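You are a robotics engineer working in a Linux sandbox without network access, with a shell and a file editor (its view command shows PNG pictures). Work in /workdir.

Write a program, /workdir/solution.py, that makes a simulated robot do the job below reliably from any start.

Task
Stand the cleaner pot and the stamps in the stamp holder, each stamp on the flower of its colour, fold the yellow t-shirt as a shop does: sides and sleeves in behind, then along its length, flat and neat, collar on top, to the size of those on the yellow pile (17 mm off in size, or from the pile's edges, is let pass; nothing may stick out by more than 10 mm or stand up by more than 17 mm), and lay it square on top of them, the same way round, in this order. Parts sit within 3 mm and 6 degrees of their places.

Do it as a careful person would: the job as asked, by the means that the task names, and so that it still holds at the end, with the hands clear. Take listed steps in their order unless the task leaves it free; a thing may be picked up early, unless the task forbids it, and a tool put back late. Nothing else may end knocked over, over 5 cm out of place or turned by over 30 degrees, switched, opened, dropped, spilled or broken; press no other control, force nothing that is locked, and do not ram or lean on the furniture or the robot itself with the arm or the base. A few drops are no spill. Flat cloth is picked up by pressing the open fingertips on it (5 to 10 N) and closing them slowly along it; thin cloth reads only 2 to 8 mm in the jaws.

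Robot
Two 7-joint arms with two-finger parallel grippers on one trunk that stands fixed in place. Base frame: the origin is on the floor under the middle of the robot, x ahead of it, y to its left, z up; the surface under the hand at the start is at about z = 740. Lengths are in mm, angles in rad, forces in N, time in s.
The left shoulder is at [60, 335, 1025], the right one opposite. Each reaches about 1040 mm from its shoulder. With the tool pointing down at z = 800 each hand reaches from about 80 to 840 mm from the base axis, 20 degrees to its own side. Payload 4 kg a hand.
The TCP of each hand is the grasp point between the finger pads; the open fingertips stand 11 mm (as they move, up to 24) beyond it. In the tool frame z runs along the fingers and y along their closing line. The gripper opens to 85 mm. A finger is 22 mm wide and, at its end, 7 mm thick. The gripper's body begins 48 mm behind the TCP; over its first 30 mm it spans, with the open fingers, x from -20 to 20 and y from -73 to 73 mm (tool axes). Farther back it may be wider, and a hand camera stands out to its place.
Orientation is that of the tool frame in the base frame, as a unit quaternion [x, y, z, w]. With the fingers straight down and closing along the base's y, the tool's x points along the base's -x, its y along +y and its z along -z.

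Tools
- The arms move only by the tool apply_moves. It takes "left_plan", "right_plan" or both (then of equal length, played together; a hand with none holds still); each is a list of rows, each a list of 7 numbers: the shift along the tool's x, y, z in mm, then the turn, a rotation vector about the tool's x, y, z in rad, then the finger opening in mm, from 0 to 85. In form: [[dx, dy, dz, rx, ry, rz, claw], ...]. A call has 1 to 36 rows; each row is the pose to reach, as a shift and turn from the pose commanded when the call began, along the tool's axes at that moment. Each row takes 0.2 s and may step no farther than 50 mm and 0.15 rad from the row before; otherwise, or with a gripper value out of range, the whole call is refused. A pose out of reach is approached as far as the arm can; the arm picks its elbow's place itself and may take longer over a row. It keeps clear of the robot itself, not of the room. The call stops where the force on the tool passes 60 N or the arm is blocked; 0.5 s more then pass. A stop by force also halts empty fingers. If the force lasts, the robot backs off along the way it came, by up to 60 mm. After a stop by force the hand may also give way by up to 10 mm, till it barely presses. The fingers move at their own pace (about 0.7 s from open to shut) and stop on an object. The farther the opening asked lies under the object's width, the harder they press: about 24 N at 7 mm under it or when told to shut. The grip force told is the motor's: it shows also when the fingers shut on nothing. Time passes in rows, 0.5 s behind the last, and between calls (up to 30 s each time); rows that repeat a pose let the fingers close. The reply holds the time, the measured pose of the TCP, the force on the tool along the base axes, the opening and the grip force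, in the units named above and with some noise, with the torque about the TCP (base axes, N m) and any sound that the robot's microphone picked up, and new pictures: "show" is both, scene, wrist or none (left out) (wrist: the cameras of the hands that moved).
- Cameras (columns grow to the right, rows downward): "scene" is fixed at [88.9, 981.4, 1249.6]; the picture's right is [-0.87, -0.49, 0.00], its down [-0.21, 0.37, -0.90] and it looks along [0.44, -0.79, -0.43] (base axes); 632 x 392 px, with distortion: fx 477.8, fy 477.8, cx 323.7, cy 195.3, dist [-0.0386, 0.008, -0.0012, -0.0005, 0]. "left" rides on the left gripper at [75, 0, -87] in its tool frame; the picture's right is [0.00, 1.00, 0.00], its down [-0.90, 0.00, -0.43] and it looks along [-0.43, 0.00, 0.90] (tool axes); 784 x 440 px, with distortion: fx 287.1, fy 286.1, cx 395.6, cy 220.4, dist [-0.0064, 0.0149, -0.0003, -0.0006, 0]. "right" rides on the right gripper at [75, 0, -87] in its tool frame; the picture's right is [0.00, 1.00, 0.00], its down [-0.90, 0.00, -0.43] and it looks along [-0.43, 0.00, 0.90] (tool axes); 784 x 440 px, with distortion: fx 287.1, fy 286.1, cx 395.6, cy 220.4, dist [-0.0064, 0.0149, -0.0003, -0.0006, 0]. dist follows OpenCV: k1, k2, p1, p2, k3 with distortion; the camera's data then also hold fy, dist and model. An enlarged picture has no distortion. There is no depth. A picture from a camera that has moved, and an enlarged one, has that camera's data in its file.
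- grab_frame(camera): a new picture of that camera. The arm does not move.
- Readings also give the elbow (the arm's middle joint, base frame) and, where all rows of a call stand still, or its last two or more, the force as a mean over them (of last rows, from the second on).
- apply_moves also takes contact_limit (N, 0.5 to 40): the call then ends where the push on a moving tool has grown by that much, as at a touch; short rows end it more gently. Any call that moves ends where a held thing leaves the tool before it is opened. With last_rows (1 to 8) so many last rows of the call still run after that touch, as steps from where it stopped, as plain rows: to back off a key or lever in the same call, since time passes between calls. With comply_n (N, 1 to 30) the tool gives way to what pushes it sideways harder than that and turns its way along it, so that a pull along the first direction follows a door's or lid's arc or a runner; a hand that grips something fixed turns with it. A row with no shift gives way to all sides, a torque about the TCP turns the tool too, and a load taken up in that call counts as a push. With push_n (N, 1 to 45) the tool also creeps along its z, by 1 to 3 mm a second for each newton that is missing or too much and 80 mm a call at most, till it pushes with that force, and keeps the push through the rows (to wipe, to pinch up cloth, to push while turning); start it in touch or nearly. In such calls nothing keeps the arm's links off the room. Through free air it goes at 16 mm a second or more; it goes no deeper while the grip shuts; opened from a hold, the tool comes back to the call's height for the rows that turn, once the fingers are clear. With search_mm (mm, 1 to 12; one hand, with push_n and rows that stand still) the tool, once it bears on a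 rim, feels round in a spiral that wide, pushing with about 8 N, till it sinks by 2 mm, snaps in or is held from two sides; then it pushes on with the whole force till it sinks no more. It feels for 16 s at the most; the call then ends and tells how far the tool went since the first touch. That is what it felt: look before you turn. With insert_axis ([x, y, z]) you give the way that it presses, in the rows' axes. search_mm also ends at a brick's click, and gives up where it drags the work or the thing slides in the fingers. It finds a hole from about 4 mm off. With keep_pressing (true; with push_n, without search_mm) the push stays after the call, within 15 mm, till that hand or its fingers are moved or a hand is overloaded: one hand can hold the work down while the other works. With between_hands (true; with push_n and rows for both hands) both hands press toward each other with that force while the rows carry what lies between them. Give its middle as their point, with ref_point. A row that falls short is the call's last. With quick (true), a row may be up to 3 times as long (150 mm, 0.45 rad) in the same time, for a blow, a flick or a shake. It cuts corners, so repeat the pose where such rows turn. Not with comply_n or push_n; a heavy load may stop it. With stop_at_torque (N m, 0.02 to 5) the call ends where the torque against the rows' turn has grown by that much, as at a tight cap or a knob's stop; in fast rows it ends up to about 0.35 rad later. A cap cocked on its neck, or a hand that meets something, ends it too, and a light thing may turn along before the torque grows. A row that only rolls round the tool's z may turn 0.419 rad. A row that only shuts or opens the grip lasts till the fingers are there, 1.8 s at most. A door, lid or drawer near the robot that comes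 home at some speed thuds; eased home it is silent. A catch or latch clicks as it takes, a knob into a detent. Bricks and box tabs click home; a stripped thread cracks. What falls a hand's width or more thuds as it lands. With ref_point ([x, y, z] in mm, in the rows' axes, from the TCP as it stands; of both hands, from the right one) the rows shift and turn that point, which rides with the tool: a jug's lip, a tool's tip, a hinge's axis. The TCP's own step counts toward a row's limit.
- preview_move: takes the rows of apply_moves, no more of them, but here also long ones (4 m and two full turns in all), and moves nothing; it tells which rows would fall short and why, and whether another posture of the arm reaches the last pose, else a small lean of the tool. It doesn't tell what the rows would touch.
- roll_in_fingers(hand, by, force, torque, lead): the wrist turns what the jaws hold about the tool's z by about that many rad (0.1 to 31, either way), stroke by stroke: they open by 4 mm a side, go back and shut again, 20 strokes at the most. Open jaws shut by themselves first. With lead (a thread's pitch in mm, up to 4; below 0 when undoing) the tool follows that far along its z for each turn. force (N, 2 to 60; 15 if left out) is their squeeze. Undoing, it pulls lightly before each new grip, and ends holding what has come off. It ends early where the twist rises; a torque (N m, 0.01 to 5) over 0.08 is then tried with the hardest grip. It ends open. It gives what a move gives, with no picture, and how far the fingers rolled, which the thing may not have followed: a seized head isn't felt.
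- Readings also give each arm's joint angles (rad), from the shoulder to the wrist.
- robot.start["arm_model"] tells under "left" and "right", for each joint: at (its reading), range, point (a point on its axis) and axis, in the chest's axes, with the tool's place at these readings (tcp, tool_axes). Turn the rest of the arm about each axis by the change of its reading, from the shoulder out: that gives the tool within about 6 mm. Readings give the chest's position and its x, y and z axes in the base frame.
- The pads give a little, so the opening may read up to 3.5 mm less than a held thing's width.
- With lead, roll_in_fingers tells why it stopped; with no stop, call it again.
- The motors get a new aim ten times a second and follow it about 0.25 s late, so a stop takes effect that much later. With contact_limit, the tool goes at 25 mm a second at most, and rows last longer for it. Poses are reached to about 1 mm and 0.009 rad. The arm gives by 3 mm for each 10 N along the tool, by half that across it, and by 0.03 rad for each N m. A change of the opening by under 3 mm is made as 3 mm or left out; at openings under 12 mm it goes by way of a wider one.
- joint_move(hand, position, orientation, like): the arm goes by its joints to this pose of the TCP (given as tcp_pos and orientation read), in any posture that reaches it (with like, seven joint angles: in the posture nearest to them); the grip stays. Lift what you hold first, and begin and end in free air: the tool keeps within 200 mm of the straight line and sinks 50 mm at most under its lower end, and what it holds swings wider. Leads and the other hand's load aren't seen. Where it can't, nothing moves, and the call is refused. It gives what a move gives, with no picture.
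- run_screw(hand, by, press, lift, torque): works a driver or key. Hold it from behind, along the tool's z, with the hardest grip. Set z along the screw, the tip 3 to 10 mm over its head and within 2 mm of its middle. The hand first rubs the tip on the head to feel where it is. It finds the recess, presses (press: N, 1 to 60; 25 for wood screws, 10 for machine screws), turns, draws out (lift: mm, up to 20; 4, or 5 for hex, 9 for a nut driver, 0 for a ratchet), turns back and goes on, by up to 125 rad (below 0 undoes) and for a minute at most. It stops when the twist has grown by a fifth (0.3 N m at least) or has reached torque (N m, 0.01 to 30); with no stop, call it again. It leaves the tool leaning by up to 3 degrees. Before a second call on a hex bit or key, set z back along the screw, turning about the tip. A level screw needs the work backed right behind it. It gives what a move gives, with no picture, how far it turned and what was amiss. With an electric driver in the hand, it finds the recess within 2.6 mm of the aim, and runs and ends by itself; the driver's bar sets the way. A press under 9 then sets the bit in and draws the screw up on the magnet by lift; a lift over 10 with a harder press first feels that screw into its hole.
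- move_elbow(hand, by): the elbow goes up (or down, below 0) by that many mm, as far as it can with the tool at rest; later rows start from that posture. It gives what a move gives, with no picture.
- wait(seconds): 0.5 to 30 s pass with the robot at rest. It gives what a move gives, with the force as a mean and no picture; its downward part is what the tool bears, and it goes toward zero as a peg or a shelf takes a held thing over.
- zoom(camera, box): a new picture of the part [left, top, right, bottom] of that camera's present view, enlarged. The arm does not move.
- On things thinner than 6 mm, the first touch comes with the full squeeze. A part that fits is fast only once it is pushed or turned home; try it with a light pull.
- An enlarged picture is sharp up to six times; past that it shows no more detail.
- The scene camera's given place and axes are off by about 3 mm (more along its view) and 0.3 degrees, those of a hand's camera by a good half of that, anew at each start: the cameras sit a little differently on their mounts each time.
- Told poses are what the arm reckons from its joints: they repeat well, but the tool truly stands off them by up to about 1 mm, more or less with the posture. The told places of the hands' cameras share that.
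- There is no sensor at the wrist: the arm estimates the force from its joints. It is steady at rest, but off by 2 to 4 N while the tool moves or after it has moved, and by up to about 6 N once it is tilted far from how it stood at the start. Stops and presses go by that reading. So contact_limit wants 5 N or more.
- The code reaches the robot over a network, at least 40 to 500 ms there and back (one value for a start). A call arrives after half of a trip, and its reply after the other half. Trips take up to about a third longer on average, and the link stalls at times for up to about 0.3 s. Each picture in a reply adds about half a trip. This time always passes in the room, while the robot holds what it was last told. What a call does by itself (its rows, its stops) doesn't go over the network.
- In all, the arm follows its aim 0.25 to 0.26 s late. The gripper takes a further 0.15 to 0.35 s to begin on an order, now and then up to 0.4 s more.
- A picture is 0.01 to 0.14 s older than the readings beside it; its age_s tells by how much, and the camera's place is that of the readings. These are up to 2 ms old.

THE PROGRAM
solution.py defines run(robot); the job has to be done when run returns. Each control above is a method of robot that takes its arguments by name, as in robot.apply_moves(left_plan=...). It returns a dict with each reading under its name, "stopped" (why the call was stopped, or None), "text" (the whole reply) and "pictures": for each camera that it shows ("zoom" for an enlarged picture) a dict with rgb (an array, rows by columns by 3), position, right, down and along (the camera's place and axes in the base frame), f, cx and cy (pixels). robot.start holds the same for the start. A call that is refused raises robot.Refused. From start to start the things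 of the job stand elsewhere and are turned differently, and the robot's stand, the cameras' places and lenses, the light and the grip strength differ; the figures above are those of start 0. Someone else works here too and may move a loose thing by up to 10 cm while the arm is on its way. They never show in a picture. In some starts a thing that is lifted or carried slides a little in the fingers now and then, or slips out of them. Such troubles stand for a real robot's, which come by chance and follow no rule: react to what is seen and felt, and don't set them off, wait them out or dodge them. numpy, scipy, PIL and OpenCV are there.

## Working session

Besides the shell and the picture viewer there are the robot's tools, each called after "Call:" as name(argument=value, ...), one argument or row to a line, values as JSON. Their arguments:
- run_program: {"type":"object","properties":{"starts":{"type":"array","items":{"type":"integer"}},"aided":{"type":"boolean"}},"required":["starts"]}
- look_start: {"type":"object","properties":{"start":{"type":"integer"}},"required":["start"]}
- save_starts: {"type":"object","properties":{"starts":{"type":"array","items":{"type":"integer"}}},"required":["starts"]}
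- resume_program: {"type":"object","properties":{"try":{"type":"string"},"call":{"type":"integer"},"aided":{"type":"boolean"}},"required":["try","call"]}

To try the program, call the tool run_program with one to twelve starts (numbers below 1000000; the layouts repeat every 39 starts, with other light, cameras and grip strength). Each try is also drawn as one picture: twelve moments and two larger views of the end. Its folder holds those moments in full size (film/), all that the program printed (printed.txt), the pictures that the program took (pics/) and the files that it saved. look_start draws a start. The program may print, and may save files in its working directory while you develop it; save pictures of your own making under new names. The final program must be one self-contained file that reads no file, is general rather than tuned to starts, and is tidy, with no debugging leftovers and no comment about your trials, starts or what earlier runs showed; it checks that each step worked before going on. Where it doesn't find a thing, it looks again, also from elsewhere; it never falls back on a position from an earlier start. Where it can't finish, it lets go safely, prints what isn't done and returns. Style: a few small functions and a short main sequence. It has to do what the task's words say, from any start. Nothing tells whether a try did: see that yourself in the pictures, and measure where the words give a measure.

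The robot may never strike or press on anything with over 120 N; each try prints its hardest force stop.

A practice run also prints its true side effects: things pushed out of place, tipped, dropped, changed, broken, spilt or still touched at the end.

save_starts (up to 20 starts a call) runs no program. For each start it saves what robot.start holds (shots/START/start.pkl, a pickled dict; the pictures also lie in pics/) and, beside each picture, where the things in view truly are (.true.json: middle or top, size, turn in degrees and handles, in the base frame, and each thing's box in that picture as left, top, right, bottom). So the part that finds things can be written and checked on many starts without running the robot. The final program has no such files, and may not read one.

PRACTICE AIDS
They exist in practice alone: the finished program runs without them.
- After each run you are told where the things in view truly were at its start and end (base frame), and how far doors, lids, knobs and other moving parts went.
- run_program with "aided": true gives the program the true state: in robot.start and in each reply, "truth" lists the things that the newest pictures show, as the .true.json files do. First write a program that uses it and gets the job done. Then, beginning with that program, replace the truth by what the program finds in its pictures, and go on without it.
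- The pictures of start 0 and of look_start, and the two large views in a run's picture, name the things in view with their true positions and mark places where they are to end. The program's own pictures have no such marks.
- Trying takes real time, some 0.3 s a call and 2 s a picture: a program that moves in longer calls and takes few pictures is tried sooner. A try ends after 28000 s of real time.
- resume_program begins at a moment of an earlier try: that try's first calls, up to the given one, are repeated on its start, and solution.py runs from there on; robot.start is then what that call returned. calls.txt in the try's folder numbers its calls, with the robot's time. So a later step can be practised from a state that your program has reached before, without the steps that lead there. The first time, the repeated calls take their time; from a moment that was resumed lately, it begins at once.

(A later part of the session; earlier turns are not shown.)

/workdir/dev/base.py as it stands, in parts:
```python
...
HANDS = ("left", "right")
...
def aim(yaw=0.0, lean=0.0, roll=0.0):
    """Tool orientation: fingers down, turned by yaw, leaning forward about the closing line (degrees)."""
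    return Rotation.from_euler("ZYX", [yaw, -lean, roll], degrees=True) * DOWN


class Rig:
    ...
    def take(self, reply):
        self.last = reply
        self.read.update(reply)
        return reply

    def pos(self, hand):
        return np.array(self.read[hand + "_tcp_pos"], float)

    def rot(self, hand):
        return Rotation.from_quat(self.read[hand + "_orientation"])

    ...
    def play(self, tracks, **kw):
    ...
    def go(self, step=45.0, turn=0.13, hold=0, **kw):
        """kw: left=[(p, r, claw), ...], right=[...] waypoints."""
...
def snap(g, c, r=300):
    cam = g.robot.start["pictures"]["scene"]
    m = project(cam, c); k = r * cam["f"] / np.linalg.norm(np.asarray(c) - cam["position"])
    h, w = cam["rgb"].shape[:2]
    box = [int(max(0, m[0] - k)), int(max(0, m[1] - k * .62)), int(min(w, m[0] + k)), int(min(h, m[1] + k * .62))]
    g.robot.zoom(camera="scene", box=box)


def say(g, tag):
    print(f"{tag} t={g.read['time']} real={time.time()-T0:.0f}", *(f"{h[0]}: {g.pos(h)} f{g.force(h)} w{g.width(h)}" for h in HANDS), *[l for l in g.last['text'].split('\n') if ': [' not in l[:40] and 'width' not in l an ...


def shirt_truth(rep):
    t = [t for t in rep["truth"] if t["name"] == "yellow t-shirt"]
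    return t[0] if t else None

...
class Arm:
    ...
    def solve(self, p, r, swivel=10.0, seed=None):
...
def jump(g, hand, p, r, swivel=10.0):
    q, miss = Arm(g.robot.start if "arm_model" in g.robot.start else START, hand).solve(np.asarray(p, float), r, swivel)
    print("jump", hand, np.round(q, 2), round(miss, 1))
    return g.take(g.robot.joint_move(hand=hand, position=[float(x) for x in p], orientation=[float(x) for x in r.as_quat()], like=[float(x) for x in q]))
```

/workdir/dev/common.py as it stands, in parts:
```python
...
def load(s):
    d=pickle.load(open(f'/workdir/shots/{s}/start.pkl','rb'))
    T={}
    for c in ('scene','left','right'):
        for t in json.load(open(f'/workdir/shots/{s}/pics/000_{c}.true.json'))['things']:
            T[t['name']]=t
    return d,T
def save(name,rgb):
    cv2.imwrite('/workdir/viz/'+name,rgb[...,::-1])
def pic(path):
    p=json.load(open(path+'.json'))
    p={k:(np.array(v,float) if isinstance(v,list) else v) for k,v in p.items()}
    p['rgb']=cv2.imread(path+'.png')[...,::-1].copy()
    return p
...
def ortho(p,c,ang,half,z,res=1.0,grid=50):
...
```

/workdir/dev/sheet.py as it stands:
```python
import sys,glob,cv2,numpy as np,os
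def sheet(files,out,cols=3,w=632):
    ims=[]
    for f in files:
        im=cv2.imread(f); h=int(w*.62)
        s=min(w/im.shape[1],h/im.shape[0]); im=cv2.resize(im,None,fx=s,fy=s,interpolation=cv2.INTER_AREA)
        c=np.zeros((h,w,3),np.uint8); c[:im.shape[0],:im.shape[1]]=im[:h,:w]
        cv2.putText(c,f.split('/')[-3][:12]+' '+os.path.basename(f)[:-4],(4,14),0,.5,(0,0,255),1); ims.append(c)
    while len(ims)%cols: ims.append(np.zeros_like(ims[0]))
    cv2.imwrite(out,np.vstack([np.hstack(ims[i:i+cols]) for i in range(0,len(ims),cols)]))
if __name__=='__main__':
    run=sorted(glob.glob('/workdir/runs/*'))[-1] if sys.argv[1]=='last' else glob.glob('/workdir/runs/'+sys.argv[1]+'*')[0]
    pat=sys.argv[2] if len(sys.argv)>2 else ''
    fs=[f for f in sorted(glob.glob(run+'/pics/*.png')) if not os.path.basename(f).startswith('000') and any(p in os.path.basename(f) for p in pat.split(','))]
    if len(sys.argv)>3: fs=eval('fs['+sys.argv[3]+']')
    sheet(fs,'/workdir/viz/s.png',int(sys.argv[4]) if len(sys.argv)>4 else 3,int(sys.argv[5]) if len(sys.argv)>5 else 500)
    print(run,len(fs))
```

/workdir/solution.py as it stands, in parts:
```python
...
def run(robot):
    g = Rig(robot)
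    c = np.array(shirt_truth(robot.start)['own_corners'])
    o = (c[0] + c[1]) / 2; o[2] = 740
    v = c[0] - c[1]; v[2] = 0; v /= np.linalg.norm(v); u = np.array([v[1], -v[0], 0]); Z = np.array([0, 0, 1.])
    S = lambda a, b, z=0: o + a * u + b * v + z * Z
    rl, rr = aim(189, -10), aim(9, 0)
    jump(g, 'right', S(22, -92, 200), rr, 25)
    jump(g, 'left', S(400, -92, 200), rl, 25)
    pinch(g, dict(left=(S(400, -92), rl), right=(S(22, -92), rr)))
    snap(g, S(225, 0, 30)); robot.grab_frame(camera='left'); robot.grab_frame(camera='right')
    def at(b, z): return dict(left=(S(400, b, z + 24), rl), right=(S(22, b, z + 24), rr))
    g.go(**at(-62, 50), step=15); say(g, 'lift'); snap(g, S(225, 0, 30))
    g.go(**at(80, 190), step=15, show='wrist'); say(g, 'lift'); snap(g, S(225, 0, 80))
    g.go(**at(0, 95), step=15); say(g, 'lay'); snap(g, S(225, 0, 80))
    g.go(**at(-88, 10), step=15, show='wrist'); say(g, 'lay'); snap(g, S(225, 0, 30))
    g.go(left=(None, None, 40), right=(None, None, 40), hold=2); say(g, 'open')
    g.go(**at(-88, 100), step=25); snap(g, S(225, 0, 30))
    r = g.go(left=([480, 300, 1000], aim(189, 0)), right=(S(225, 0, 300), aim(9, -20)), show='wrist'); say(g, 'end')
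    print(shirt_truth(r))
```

View /workdir/viz/o.png

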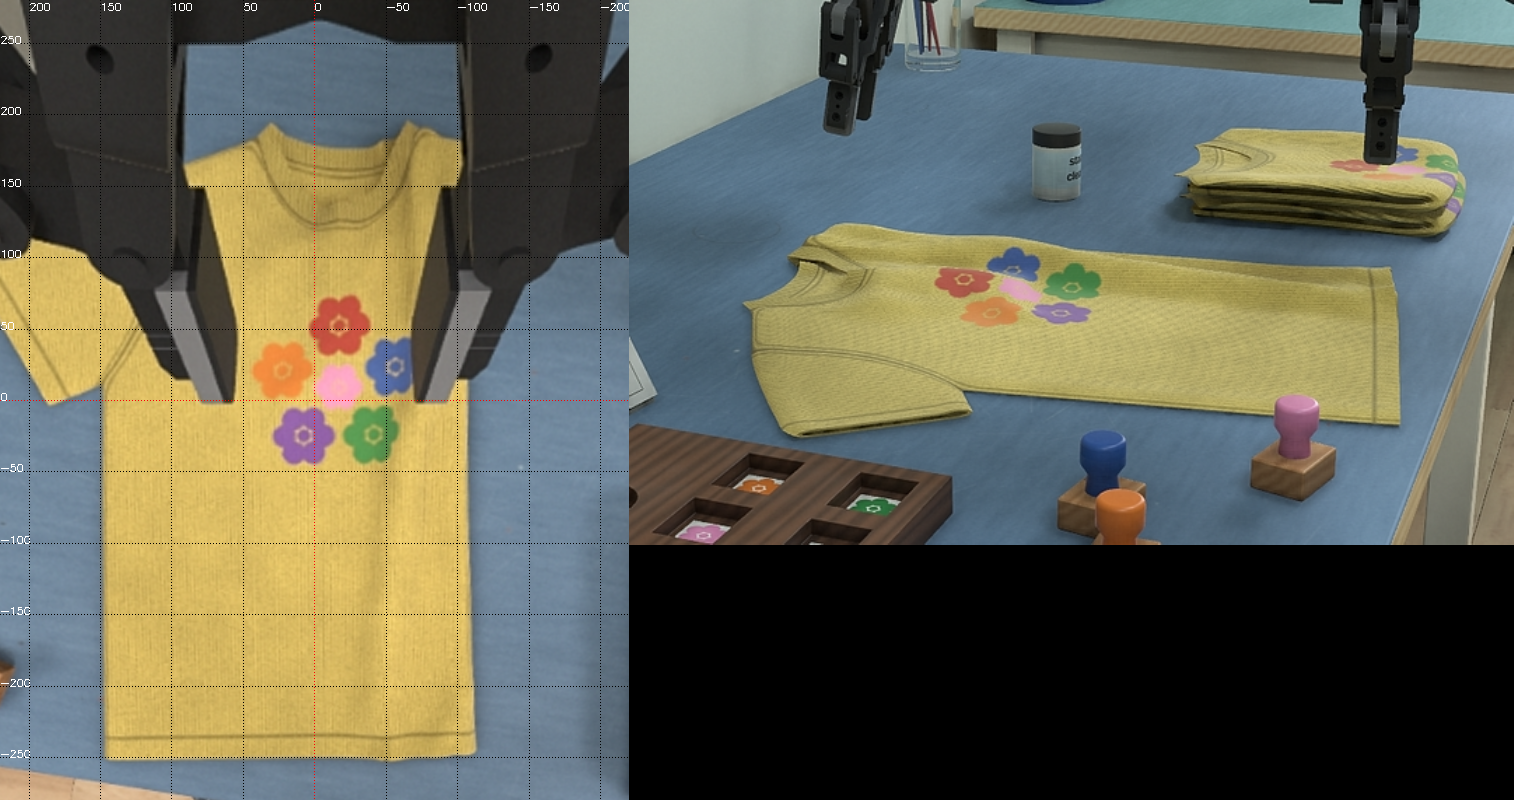

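```bash
cd /workdir; python3 - <<'E'
s=open('dev/base.py').read()
s=s.replace('''*[l for l in g.last['text'].split('\\n') if ': [' not in l[:40] and 'width' not in l and 'finger_force' not in l and not l.startswith('time')]''','''*[l[:110] for l in g.last['text'].split('\\n') if ': [' not in l[:60] and 'width' not in l and 'finger_force' not in l and not l.startswith('time') and 'was asked' not in l and 'changed by' not in l]''')
s=s.replace('''    print("jump", hand, np.round(q, 2), round(miss, 1))''','''    if miss > 1: print("jump", hand, np.round(q, 2), round(miss, 1))''')
s+='''
Z = np.array([0, 0, 1.])
def heading(a): return np.array([np.cos(np.radians(a)), np.sin(np.radians(a)), 0])
def tip(p, r, claw=None): return (np.asarray(p, float) - 24 * r.apply(Z), r, claw)
def ease(t): t = np.clip(t, 0, 1); return t * t * (3 - 2 * t)
def st(rep, tag):
    t = shirt_truth(rep)
    if t: print(tag, 'top', t['top_z'], 'c', t['corners'], 'own', t['own_corners'], 'neck', t.get('neck'), t['lies_open'])
import sys, io
_p = print
_log = open('log.txt', 'w')
def print(*a, **k):
    k.pop('flush', None); _p(*a, file=_log, **k); _log.flush()
'''
open('dev/base.py','w').write(s)
E
cat > dev/e3.py <<'E'
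def pinch(g, tgt, w=28, push=7):
    g.go(**{h: [tip(p + 40 * Z, r, w), tip(p + 9 * Z, r, w)] for h, (p, r) in tgt.items()}); say(g, 'above')
    g.go(**{h: tip(p - 10 * Z, r, w) for h, (p, r) in tgt.items()}, step=3, contact_limit=5); say(g, 'touch')
    plans = {}
    for h in tgt:
        d = g.rot(h).inv().apply(-Z)
        plans[h + '_plan'] = [[*map(float, d * 2.0), 0, 0, 0, float(c)] for c in [w] + list(np.linspace(w, 0, 6)) + [0, 0]]
        g.claw[h] = 0
    g.take(g.robot.apply_moves(**plans)); say(g, 'pinch')

def run(robot):
    g = Rig(robot)
    tr = shirt_truth(robot.start); xs, ys = tr['centre'][:2]
    c = np.array(tr['own_corners'])
    o = (c[0] + c[1]) / 2; o[2] = 740
    v = c[0] - c[1]; a0 = np.degrees(np.arctan2(v[1], v[0])) - 90; u, v = heading(a0), heading(a0 + 90)
    S = lambda a, b, z=0: o + a * u + b * v + z * Z
    A = Arm(robot.start, 'left')
    ps, ph = S(398, 92), S(22, 92)
    lam = next(l for l in range(10, 60, 5) if A.solve(*tip(ps + 30 * Z, aim(a0 + 180, -l))[:2])[1] < 1)
    print('lean', lam)
    rl, rr = aim(a0 + 180, -lam), aim(a0 + 180, 0)
    jump(g, 'right', *tip(ph + 150 * Z, rr)[:2], 20)
    jump(g, 'left', *tip(ps + 150 * Z - 60 * u, rl)[:2], 20)
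    pinch(g, dict(left=(ps, rl), right=(ph, rr)))
    xf = min(520, xs - 50); yc = ys + 25; L = 378; tilt = 35
    def both(c, a, h, lean, roll):
        return dict(left=tip(np.r_[c[:2], 740 + h] + L / 2 * heading(a), aim(a + 180, -lean, roll), 0), right=tip(np.r_[c[:2], 740 + h] - L / 2 * heading(a), aim(a + 180, 0, roll), 0))
    def path(ws, **k):
        return g.play({h: [w[h] for w in ws] for h in HANDS}, **k)
    c0 = (ps + ph) / 2; c1 = np.array([xf + 14, yc, 0])
    N = 24
    path([both(c0 + (c1 - c0) * ease((t - .1) / .8), a0 + (90 - a0) * ease((t - .25) / .75), 3 + 357 * ease(t / .8), lam * (1 - ease((t - .1) / .9)), tilt * ease(t / .7)) for t in np.arange(1, N + 1) / N]); say(g, 'lift')
    snap(g, [xf, yc, 900], 380)
    at = lambda x, h, roll=tilt: both(np.array([xf + x, yc]), 90, h, 0, roll)
    path([at(14, 345), at(18, 334)] + [at(18 + k * 15.4, 334 - k * 15.4) for k in range(1, 11)]); say(g, 'out')
    snap(g, [xf + 90, yc, 800], 330)
    path([at(172, 168)] + [at(172 - k * 15.6, 168 - k * 14.2) for k in range(1, 12)], show='wrist'); say(g, 'back')
    snap(g, [xf + 90, yc, 760], 300)
    w = at(0, 14)
    path([{h: (w[h][0], w[h][1], 16) for h in HANDS}] * 2 + [{h: (w[h][0] - k * w[h][1].apply(Z), w[h][1], 16) for h in HANDS} for k in (10, 25, 60, 100)]); say(g, 'off')
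    snap(g, [xf + 90, yc, 760], 300)
    g.go(left=([400, 480, 950], aim(270, 0, 10), 85), right=([xf + 90, yc - 60, 950], aim(270, -20), 85))
    r = robot.grab_frame(camera='right'); st(r, 'sides')
    # length fold
    pm = np.array([xf + 80, yc - 189 - 22 + 212, 740])
    r0 = aim(180, 0)
    g.go(right=tip(pm + 100 * Z, r0, 36))
    pinch(g, dict(right=(pm, r0)), 36)
    snap(g, [xf + 90, yc, 760], 300)
    g.play(dict(right=[tip(pm + (3 + 245 * ease(t)) * Z, r0, 0) for t in np.arange(1, 15) / 14])); say(g, 'up')
    snap(g, [xf + 90, yc, 860], 300)
    ys_ = lambda k: pm + np.array([0, 110 - k, 0])
    g.play(dict(right=[tip(pm + 248 * Z + [0, 110 * ease(t), 0], r0, 0) for t in np.arange(1, 9) / 8] + [tip(pm + [0, 110 - 220 * t, 235 - 215 * t], aim(180, 0, -35 * ease(t)), 0) for t in np.arange(1, 16) / 15])); say(g, 'laid')
    snap(g, [xf + 90, yc, 760], 250)
    p, r = g.pos('right'), g.rot('right')
    g.play(dict(right=[(p, r, 18)] * 2 + [(p - k * r.apply(Z), r, 18) for k in (10, 25, 60, 100)]))
    snap(g, [xf + 90, yc, 760], 250)
    g.go(right=([xf + 60, yc, 950], aim(180, -20), 85))
    r = robot.grab_frame(camera='right'); st(r, 'end'); say(g, 'end')
E
cat dev/base.py dev/e3.py > solution.py; cd dev; python3 -c "
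from base import *
print=__builtins__.print
print(aim(270,0,35).apply(Z), aim(180,0,-35).apply(Z), aim(270,-20).apply(Z))"
```

```text
[ 5.73576436e-01 -5.55111512e-17 -8.19152044e-01] [ 7.02428547e-17  5.73576436e-01 -8.19152044e-01] [ 8.32667268e-17  3.42020143e-01 -9.39692621e-01]
```

Call:
run_program(
  starts=[0,13],
  aided=true,
)

```text
start 0: the program ran to its end; ended at 75 s after 28 calls; force stops 0; side effects: none; picture: runs/008_start0/film.png
truly, at the start (base frame, mm): red fabric stamp middle [400.0, 541.0, 764.0], turned -64.0 degrees; blue fabric stamp middle [437.0, 249.0, 764.0], turned -86.0 degrees; green fabric stamp middle [364.0, 431.0, 764.0], turned -52.0 degrees; purple fabric stamp middle [446.0, 479.0, 764.0], turned -11.0 degrees; pink fabric stamp middle [440.0, 320.0, 764.0], turned -90.0 degrees; orange fabric stamp middle [479.0, 381.0, 764.0], turned -86.0 degrees; cleaner pot middle [707.0, -271.0, 769.0], turned 169.0 degrees; yellow t-shirt middle [576.0, 1.0, 742.0], its own corners (two of the hem, then the upper outer ends) [[321.0, 129.0, 742.0], [373.0, -200.0, 742.0], [729.0, -230.0, 743.0], [650.0, 268.0, 743.0]], the middle of its top edge [776.0, 33.0, 742.0], 100% lying open; stamp holder middle [621.0, 400.0, 751.0], turned -90.0 degrees
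truly, at the end (base frame, mm): red fabric stamp middle [400.0, 541.0, 764.0], turned -64.0 degrees; blue fabric stamp middle [437.0, 249.0, 764.0], turned -86.0 degrees; green fabric stamp middle [364.0, 431.0, 764.0], turned -52.0 degrees; purple fabric stamp middle [446.0, 479.0, 764.0], turned -11.0 degrees; pink fabric stamp middle [440.0, 320.0, 764.0], turned -90.0 degrees; orange fabric stamp middle [479.0, 381.0, 764.0], turned -86.0 degrees; cleaner pot middle [707.0, -271.0, 769.0], turned 169.0 degrees; yellow t-shirt middle [609.0, 78.0, 781.0], its own corners (two of the hem, then the upper outer ends) [[545.0, -17.0, 742.0], [625.0, 41.0, 742.0], [549.0, 82.0, 741.0], [655.0, 93.0, 746.0]], the middle of its top edge [633.0, 102.0, 741.0], 16% lying open; stamp holder middle [621.0, 400.0, 751.0], turned -90.0 degrees

start 13: the program ran to its end; ended at 80 s after 28 calls; force stops 0; side effects: none; picture: runs/008_start13/film.png
truly, at the start (base frame, mm): red fabric stamp middle [514.0, 565.0, 764.0], turned 35.0 degrees; blue fabric stamp middle [439.0, 225.0, 764.0], turned -91.0 degrees; green fabric stamp middle [397.0, 399.0, 764.0], turned 159.0 degrees; purple fabric stamp middle [423.0, 475.0, 764.0], turned -53.0 degrees; pink fabric stamp middle [421.0, 320.0, 764.0], turned -67.0 degrees; orange fabric stamp middle [504.0, 429.0, 764.0], turned -95.0 degrees; cleaner pot middle [876.0, -381.0, 769.0], turned 89.0 degrees; yellow t-shirt middle [626.0, 1.0, 742.0], its own corners (two of the hem, then the upper outer ends) [[371.0, 129.0, 742.0], [423.0, -200.0, 742.0], [779.0, -231.0, 743.0], [700.0, 268.0, 743.0]], the middle of its top edge [826.0, 33.0, 742.0], 100% lying open; stamp holder middle [671.0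, 400.0, 751.0], turned -90.0 degrees
truly, at the end (base frame, mm): red fabric stamp middle [514.0, 565.0, 764.0], turned 35.0 degrees; blue fabric stamp middle [437.0, 225.0, 764.0], turned -91.0 degrees; green fabric stamp middle [397.0, 399.0, 764.0], turned 159.0 degrees; purple fabric stamp middle [423.0, 475.0, 764.0], turned -53.0 degrees; pink fabric stamp middle [421.0, 320.0, 764.0], turned -67.0 degrees; orange fabric stamp middle [504.0, 429.0, 764.0], turned -95.0 degrees; cleaner pot middle [876.0, -381.0, 769.0], turned 89.0 degrees; yellow t-shirt middle [612.0, 73.0, 776.0], its own corners (two of the hem, then the upper outer ends) [[532.0, 21.0, 742.0], [616.0, 45.0, 741.0], [553.0, 63.0, 752.0], [652.0, 89.0, 743.0]], the middle of its top edge [622.0, 123.0, 742.0], 17% lying open; stamp holder middle [671.0, 400.0, 751.0], turned -90.0 degrees; folded yellow t-shirt middle [629.0, -352.0, 771.0], turned -103.0 degrees; folded yellow t-shirt middle [625.0, -362.0, 750.0], turned -106.0 degrees
```

```bash
cd /workdir; ls runs; cat runs/*_start0/log.txt | cut -c1-330; tail -1 runs/*_start13/log.txt; python3 dev/sheet.py '*_start0' zoom,right
```

```text
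002_start1
004_start5
005_start5
006_start5
007_start5
008_start0
008_start13
lean 10
above t=18.1 real=20 l: [721.4 117.  772.6] f[ 0.2 -1.7 -0.1] w28.1 r: [355.   59.7 773.5] f[ 1.4 -1.4  1.3] w28.3
stopped stopped in row 5 (left hand): the force on the tool changed by as much as was asked; the commanded pose now lies on the row's line, as far along as the tool got
touch t=19.8 real=31 l: [722.3 117.2 768. ] f[ 0.  -2.3  1.9] w28.1 r: [355.   60.1 766.1] f[ 0.7 -2.1  2.5] w28.3
pinch t=28.7 real=123 l: [722.5 116.6 767.9] f[ 0.  -1.6  4.4] w5.3 r: [355.   60.6 766.2] f[ 1.4 -3.3  4.9] w3.9
lift t=34.2 real=212 l: [ 520.   214.4 1117.9] f[ 0.9 -1.5  0.3] w2.8 r: [ 521.6 -162.5 1117.3] f[ 0.5  0.8 -1.1] w3.7
out t=37.8 real=259 l: [678.7 215.8 938.6] f[ 0.6 -1.5 -0.5] w2.8 r: [ 677.8 -162.9  939.1] f[ 1.5 -1.9  0.2] w3.7
back t=42.3 real=316 l: [506.2 215.7 772.8] f[ 1.5 -1.1  1.1] w2.8 r: [ 507.2 -162.   771. ] f[ 2.5 -1.1  0.1] w3.2
off t=44.9 real=340 l: [449.  215.4 855.5] f[1.3 0.2 0.5] w16.1 r: [ 448.4 -163.7  855.2] f[ 3.  -1.4  0.4] w16.3
sides top 763.0 c [[690.0, -175.0, 752.0], [669.0, 252.0, 748.0], [513.0, 238.0, 749.0], [513.0, -181.0, 757.0]] own [[573.0, -182.0, 742.0], [620.0, -177.0, 742.0], [546.0, 148.0, 741.0], [654.0, 164.0, 746.0]] neck [602.0, 248.0, 742.0] 0.52
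above t=54.2 real=353 l: [400.  479.1 951.2] f[ 0.8 -0.9 -0.3] w85.1 r: [599.8  27.1 772.2] f[ 1.  -2.2  0. ] w36.3
stopped stopped in row 6 (right hand): the force on the tool changed by as much as was asked; the commanded pose now lies on the row's line, as far along as the tool got
touch t=56.0 real=366 l: [400.  479.1 951.2] f[ 0.7 -0.9 -0.3] w85.1 r: [600.6  27.9 767. ] f[ 0.9 -2.5  0.7] w36.8
pinch t=64.1 real=443 l: [399.9 479.1 951.3] f[ 0.7 -0.9 -0.3] w85.1 r: [599.9  27.6 768.2] f[-1.6 -1.5  5.7] w7.1
up t=68.0 real=481 l: [400.  479.1 951.2] f[ 0.7 -0.9 -0.3] w85.1 r: [ 599.4   27.9 1008.2] f[ 0.7 -2.1 -0.3] w6.4
['right hand out of reach, approached as far as the arm can: row 4 (row 4: joint 4 at its end (1 is at the shoulder); short by 10.0 mm and 0.0 rad)']
laid t=70.0 real=496 l: [400.  479.2 951.3] f[ 0.8 -0.8 -0.3] w85.1 r: [ 599.4   71.9 1011.6] f[ 1.2 -3.   0.5] w6.4 right hand out of reach, approached as far as the arm can: row 4 (row 4: joint 4 at its end (1 is at the shoul
['right hand out of reach, approached as far as the arm can: row 3 (row 3: joint 4 at its end (1 is at the shoulder); short by 7.0 mm and 0.0 rad)']
end top 863.0 c [[680.0, 12.0, 752.0], [672.0, 140.0, 761.0], [536.0, 128.0, 753.0], [537.0, -24.0, 750.0]] own [[545.0, -17.0, 742.0], [625.0, 41.0, 742.0], [549.0, 82.0, 741.0], [655.0, 93.0, 746.0]] neck [633.0, 102.0, 741.0] 0.16
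end t=74.6 real=522 l: [400.  479.1 951.3] f[ 0.8 -0.4 -0.2] w85.1 r: [580.1  25.4 950.7] f[ 1.3 -1.9  0.6] w85.1
end t=80.0 real=555 l: [400.  480.8 948.7] f[-0.1  1.6  0. ] w85.1 r: [580.4  26.1 950.7] f[ 0.  -3.   0.5] w85.1
/workdir/runs/008_start0 11
```

View /workdir/viz/s.png

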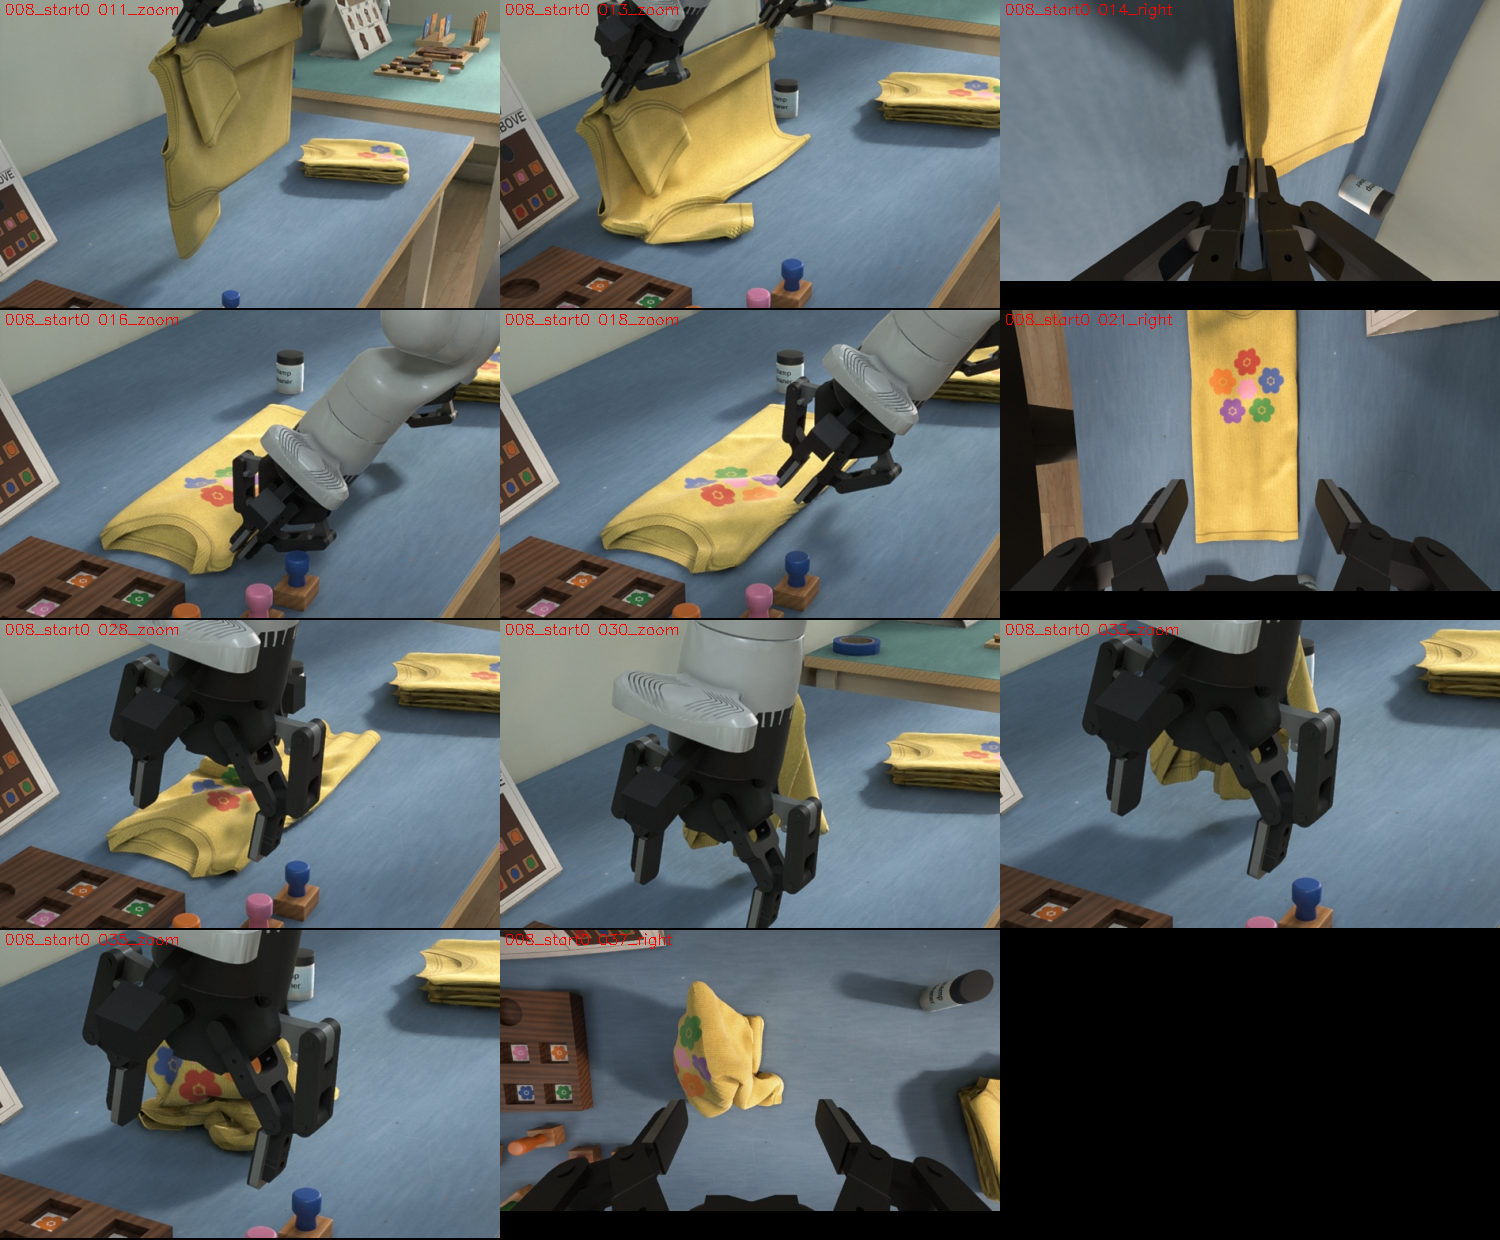

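```bash
cd /workdir/dev; cat ../runs/008_start0/calls.txt | tr '\n' ';'; grep sides ../runs/008_start13/log.txt; python3 -c "
from common import *
ims=[]
for s in (0,13):
    R=f'/workdir/runs/008_start{s}/pics/'
    A=ortho(pic(R+'021_right'),(600,30),90,(260,130),750,res=0.65)
    B=np.vstack([cv2.resize(pic(R+n)['rgb'],(600,400)) for n in ('013_zoom','018_zoom')])
    ims+=[A,B]
save('o.png',cv2.resize(np.hstack(ims),None,fx=.85,fy=.85,interpolation=cv2.INTER_AREA))
for s in range(39):
    d,T=load(s); xs,ys=T['yellow t-shirt']['centre'][:2]; xf=min(520,xs-50)
    if not any(t['centre'][0]>xf-70 and t['centre'][1]<ys+310 for k,t in T.items() if 'fabric' in k): print(s,xs,ys,end='; ')
"
```

```text
1 10.6 s joint_move;2 16.1 s joint_move;3 18.1 s apply_moves;4 19.8 s apply_moves;5 28.7 s apply_moves;6 34.2 s apply_moves;7 34.4 s zoom;8 37.8 s apply_moves;9 38.0 s zoom;10 42.3 s apply_moves;11 42.7 s zoom;12 44.9 s apply_moves;13 45.1 s zoom;14 49.1 s apply_moves;15 49.3 s grab_frame;16 52.7 s apply_moves;17 54.2 s apply_moves;18 56.0 s apply_moves;19 64.1 s apply_moves;20 64.4 s zoom;21 68.0 s apply_moves;22 68.2 s zoom;23 70.0 s apply_moves;24 70.2 s zoom;25 72.0 s apply_moves;26 72.2 s zoom;27 74.6 s apply_moves;28 74.8 s grab_frame;sides top 766.0 c [[698.0, -175.0, 742.0], [658.0, 265.0, 745.0], [519.0, 240.0, 756.0], [513.0, -179.0, 758.0]] own [[572.0, -180.0, 742.0], [628.0, -179.0, 742.0], [555.0, 148.0, 741.0], [651.0, 162.0, 745.0]] neck [607.0, 247.0, 742.0] 0.5
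0 576.0 1.0; 2 526.0 -99.0; 4 626.0 -99.0; 5 526.0 51.0; 8 526.0 1.0; 13 626.0 1.0; 22 514.0 -46.0; 26 526.0 -149.0; 32 576.0 1.0; 34 526.0 -99.0; 35 626.0 -149.0; 38 576.0 51.0; 
```

View /workdir/viz/o.png

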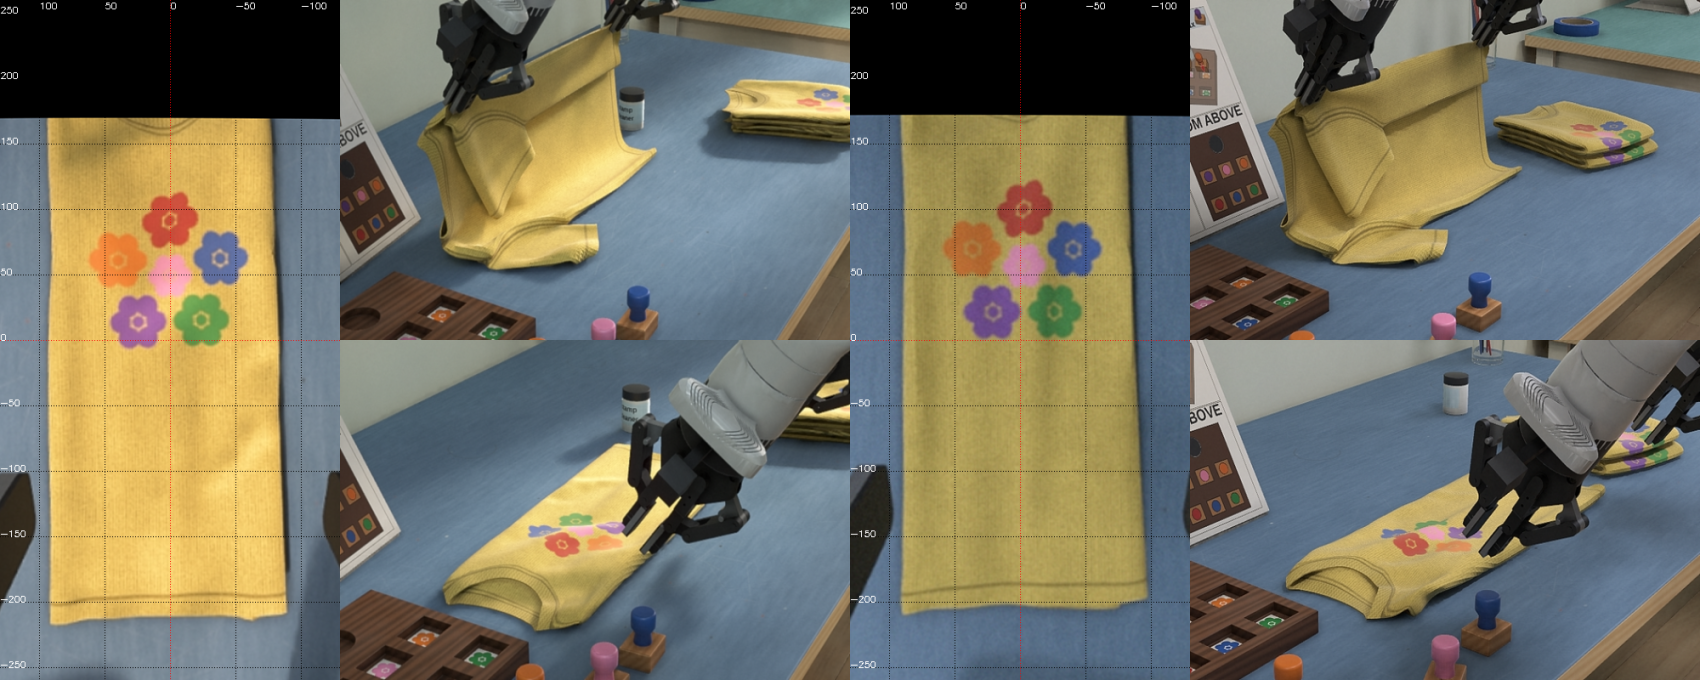

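```bash
cd /workdir; cat >> dev/base.py <<'E'


SHOULDER = {"left": np.array([60, 335, 1025.]), "right": np.array([60, -335, 1025.])}


def strain(hand, p, r):
    """How far a fingertip pose lies beyond the comfortable reach (positive = beyond)."""
    z = r.apply(Z)
    w = p - 333 * z - SHOULDER[hand]
    d = np.linalg.norm(w)
    if d > 715:
        return d - 715
    along = w / d
    up = Z - along * along[2]; up /= np.linalg.norm(up)
    a = np.arccos(np.clip((d * d + 314.3 ** 2 - 420.8 ** 2) / (2 * d * 314.3), -1, 1))
    fore = along * np.cos(a) - up * np.sin(a)
    return max(d - 715, 300 * (np.arccos(np.clip(fore @ z, -1, 1)) - 1.9))


def eased(hand, p, r, claw=None):
    p = np.asarray(p, float)
    out = (p - SHOULDER[hand]) * [1, 1, 0]
    axis = np.cross(out / np.linalg.norm(out), Z)
    for a in np.arange(0, 70, 0.5):
        q = Rotation.from_rotvec(axis * np.radians(a)) * r
        if strain(hand, p, q) <= 0:
            break
    return tip(p, q, claw)


def smooth(g, tracks, **kw):
    """Plays waypoint lists, splitting rows that step too far."""
    return g.go(step=48, turn=0.14, **tracks, **kw)
E
cat > dev/e4.py <<'E'
def pinch(g, tgt, w=28, mode=0):
    g.go(**{h: [tip(p + 45 * Z, r, w), tip(p + 12 * Z, r, w)] for h, (p, r) in tgt.items()})
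    g.go(**{h: tip(p - 10 * Z, r, w) for h, (p, r) in tgt.items()}, step=4, contact_limit=5); say(g, 'touch')
    plans = {}
    cl = list(np.linspace(w, 0, 7))[1:] + [0, 0]
    for h in tgt:
        d = g.rot(h).inv().apply(-Z)
        if mode == 0:
            plans[h + '_plan'] = [[*map(float, d * (1.5 + .2 * i) + [.8 * (i % 2), 0, 0]), 0, 0, 0, float(c)] for i, c in enumerate([w] + cl)]
        else:
            plans[h + '_plan'] = [[0, 0, 0, 0, 0, 0, float(c)] for c in [w, w] + cl]
        g.claw[h] = 0
    g.take(g.robot.apply_moves(**plans, **(dict(push_n=7) if mode else {}))); say(g, 'pinch')

def letgo(g, hands, w=18):
    smooth(g, {h: [(g.pos(h) - k * g.rot(h).apply(Z), g.rot(h), w) for k in (0.5, 1.5, 3, 10, 25, 60, 100)] for h in hands})

def steps(n): return np.arange(1, n + 1) / n

VAR = {(576, 1, 707): 1, (626, 1, 876): 2, (626, -99, 792): 3, (526, 1, 791): 4, (526, -99, 750): 5, (576, 1, 804): 6}
def run(robot):
    g = Rig(robot)
    tr = shirt_truth(robot.start); xs, ys = tr['centre'][:2]
    var = VAR[xs, ys, [t for t in robot.start['truth'] if 'pot' in t['name']][0]['centre'][0]]
    mode = var % 2; D = (0, 30, 60)[var % 3]
    print('var', var, 'mode', mode, 'D', D)
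    c = np.array(tr['own_corners'])
    o = (c[0] + c[1]) / 2; o[2] = 740
    v = c[0] - c[1]; a0 = np.degrees(np.arctan2(v[1], v[0])) - 90; u, v = heading(a0), heading(a0 + 90)
    S = lambda a, b, z=0: o + a * u + b * v + z * Z
    A = Arm(robot.start, 'left')
    ps, ph = S(398, 92), S(22, 92)
    lam = next(l for l in range(10, 60, 5) if A.solve(*tip(ps + 30 * Z, aim(a0 + 180, -l))[:2])[1] < 1)
    rl, rr = aim(a0 + 180, -lam), aim(a0 + 180, 0)
    jump(g, 'right', *eased('right', [xs - 120, ys - 370, 1000], aim(180, -25))[:2], 20)
    pile = max((t for t in robot.grab_frame(camera='right')['truth'] if 'folded' in t['name']), key=lambda t: t['centre'][2]); print(pile)
    pc = np.r_[pile['centre'][:2], 782]; pa = pile['yaw'] + 90
    jump(g, 'left', *tip(ps + 150 * Z - 60 * u, rl)[:2], 20)
    pinch(g, dict(left=(ps, rl), right=(ph, rr)), mode=mode)
    xf = min(520, xs - 50); yc = ys + 25; L = 378; tilt = 35
    def both(c, a, h, lean, roll):
        return dict(left=eased('left', np.r_[c[:2], 740 + h] + L / 2 * heading(a), aim(a + 180, -lean, roll), 0), right=eased('right', np.r_[c[:2], 740 + h] - L / 2 * heading(a), aim(a + 180, 0, roll), 0))
    def path(ws, **k):
        return smooth(g, {h: [w[h] for w in ws] for h in ws[0]}, **k)
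    c0 = (ps + ph) / 2; c1 = np.array([xf + 26 - D, yc, 0])
    path([both(c0 + (c1 - c0) * ease((t - .1) / .8), a0 + (90 - a0) * ease((t - .25) / .75), 3 + 350 * ease(t / .8), lam * (1 - ease((t - .1) / .9)), tilt * ease(t / .7)) for t in steps(20)]); say(g, 'lift')
    at = lambda x, h, roll=tilt: both(np.array([xf + x, yc]), 90, h, 0, roll)
    path([at(30 - D, 340)] + [at(30 - D + (D + 40) * t, 336 - 40 * t) for t in steps(4)] + [at(70 + 114 * t, 296 - 116 * t) for t in steps(6)]); say(g, 'out')
    snap(g, [xf + 90, yc, 800], 300)
    path([at(180, 166)] + [at(180 - 180 * t, 166 - 154 * t) for t in steps(9)]); say(g, 'back')
    letgo(g, HANDS, 16)
    g.go(left=eased('left', [xf - 100, yc + 120, 900], aim(200, -25), 36), right=eased('right', [xf + 90, yc - 50, 960], aim(230, -20), 85))
    r = robot.grab_frame(camera='right'); st(r, 'sides'); say(g, 'sides')
    tr = shirt_truth(r); cs = np.array(tr['corners'])
    xn, xr = np.sort(cs[:, 0])[:2].mean(), np.sort(cs[:, 0])[2:].mean(); ym = np.array(tr['own_corners'])[:2, 1].mean() + 212
    P = lambda a, b, z=0: pc + a * heading(pa) + b * heading(pa + 90) + z * Z
    def view(c, a, tag):
        snap(g, c, 220)
        g.go(right=eased('right', np.r_[c[:2], c[2] + 170] - 20 * heading(a), aim(a + 180, -15), 85))
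        st(robot.grab_frame(camera='right'), tag); say(g, tag)
    park = lambda: g.go(left=eased('left', [330, 200, 1100], aim(180, -30), 36))
    if var in (1, 5):
        park()
        pm = np.array([(xn + xr) / 2, ym, 740]); r0 = aim(180, 0)
        g.go(right=tip(pm + 100 * Z, r0, 36))
        pinch(g, dict(right=(pm, r0)), 36, mode)
        if var == 1: e, a, lo = np.array([xf - 60, ys - 20, 740]), 0, 0
        else: e, a, lo = P(-100, 0), pa, 42
        s = e + 225 * heading(a) + 240 * Z
        smooth(g, dict(right=[eased('right', pm + (s - pm) * [1, 1, 0] * ease((t - .35) / .65) + Z * (3 + (s - pm)[2] * ease(t / .6)), aim(180 + (a - 90) * ease((t - .35) / .65), 0, -35 * ease((t - .35) / .65)), 0) for t in steps(24)]))
        snap(g, s - 100 * Z, 260)
        smooth(g, dict(right=[eased('right', e + 225 * (1 - t) * heading(a) + (18 + 212 * max(0, 1 - t * 1.05)) * Z, aim(90 + a, 0, -35), 0) for t in steps(14)])); say(g, 'laid')
        letgo(g, ['right']); view(e + 100 * heading(a), a, 'end')
        return
    W = xr - xn - 44
    pm = np.array([(xn + xr) / 2, ym, 740])
    def two(c, a, roll):
        return dict(left=eased('left', c + W / 2 * heading(a + 90), aim(a + 90, -25, roll), 0), right=eased('right', c - W / 2 * heading(a + 90), aim(a + 90, 0, roll), 0))
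    pinch(g, dict(left=(pm - [W / 2, 0, 0], aim(180, -25)), right=(pm + [W / 2, 0, 0], aim(180, 0))), 36, mode)
    if var == 6: e, a = P(-100, 0), pa
    else: e, a = np.array([xf - 60, ys - 20, 740]), 0
    s = e + 225 * heading(a) + 240 * Z
    path([two(pm + (s - pm) * [1, 1, 0] * ease((t - .35) / .65) + Z * (3 + (s - pm)[2] * ease(t / .6)), 90 + (a - 90) * ease((t - .35) / .65), -35 * ease((t - .35) / .65)) for t in steps(22)]); say(g, 'hang')
    snap(g, s - 100 * Z, 260)
    path([two(e + 225 * (1 - t) * heading(a) + (18 + 212 * max(0, 1 - t * 1.05)) * Z, a, -35) for t in steps(13)]); say(g, 'laid')
    letgo(g, ['left'] if var == 3 else HANDS); park()
    if var == 3: snap(g, e + [100, 0, 0], 220)
    else: view(e + 100 * heading(a), a, 'folded')
    if var == 6: return
    b = 0 if var == 4 else -W / 2
    if var != 3:
        pinch(g, dict(right=(e + [-2, b, 4], aim(90, 0, -15))), 50, mode)
    p0 = g.pos('right') + 24 * g.rot('right').apply(Z)
    e = P(-100, b); d = P(5, 0) - e; d /= np.linalg.norm(d); H = 225 if b == 0 else 262
    s = e + H * d + (H + 15) * Z
    smooth(g, dict(right=[eased('right', p0 + (s - p0) * [1, 1, 0] * ease((t - .1) / .9) + Z * (s - p0)[2] * ease(t / .55), aim(90 + pa * t, 0, -15 - 20 * ease(t * 3) if var != 3 else -35), 0) for t in steps(22)])); say(g, 'hang1')
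    snap(g, s - 100 * Z, 260)
    smooth(g, dict(right=[eased('right', e + H * (1 - t) * d + (18 + (H - 13) * max(0, 1 - t * 1.05)) * Z, aim(90 + pa, 0, -35), 0) for t in steps(14)])); say(g, 'laid')
    letgo(g, ['right']); view(pc, pa, 'end')
E
cat dev/base.py dev/e4.py > solution.py; python3 -m py_compile solution.py
```

```text
(no output)
```

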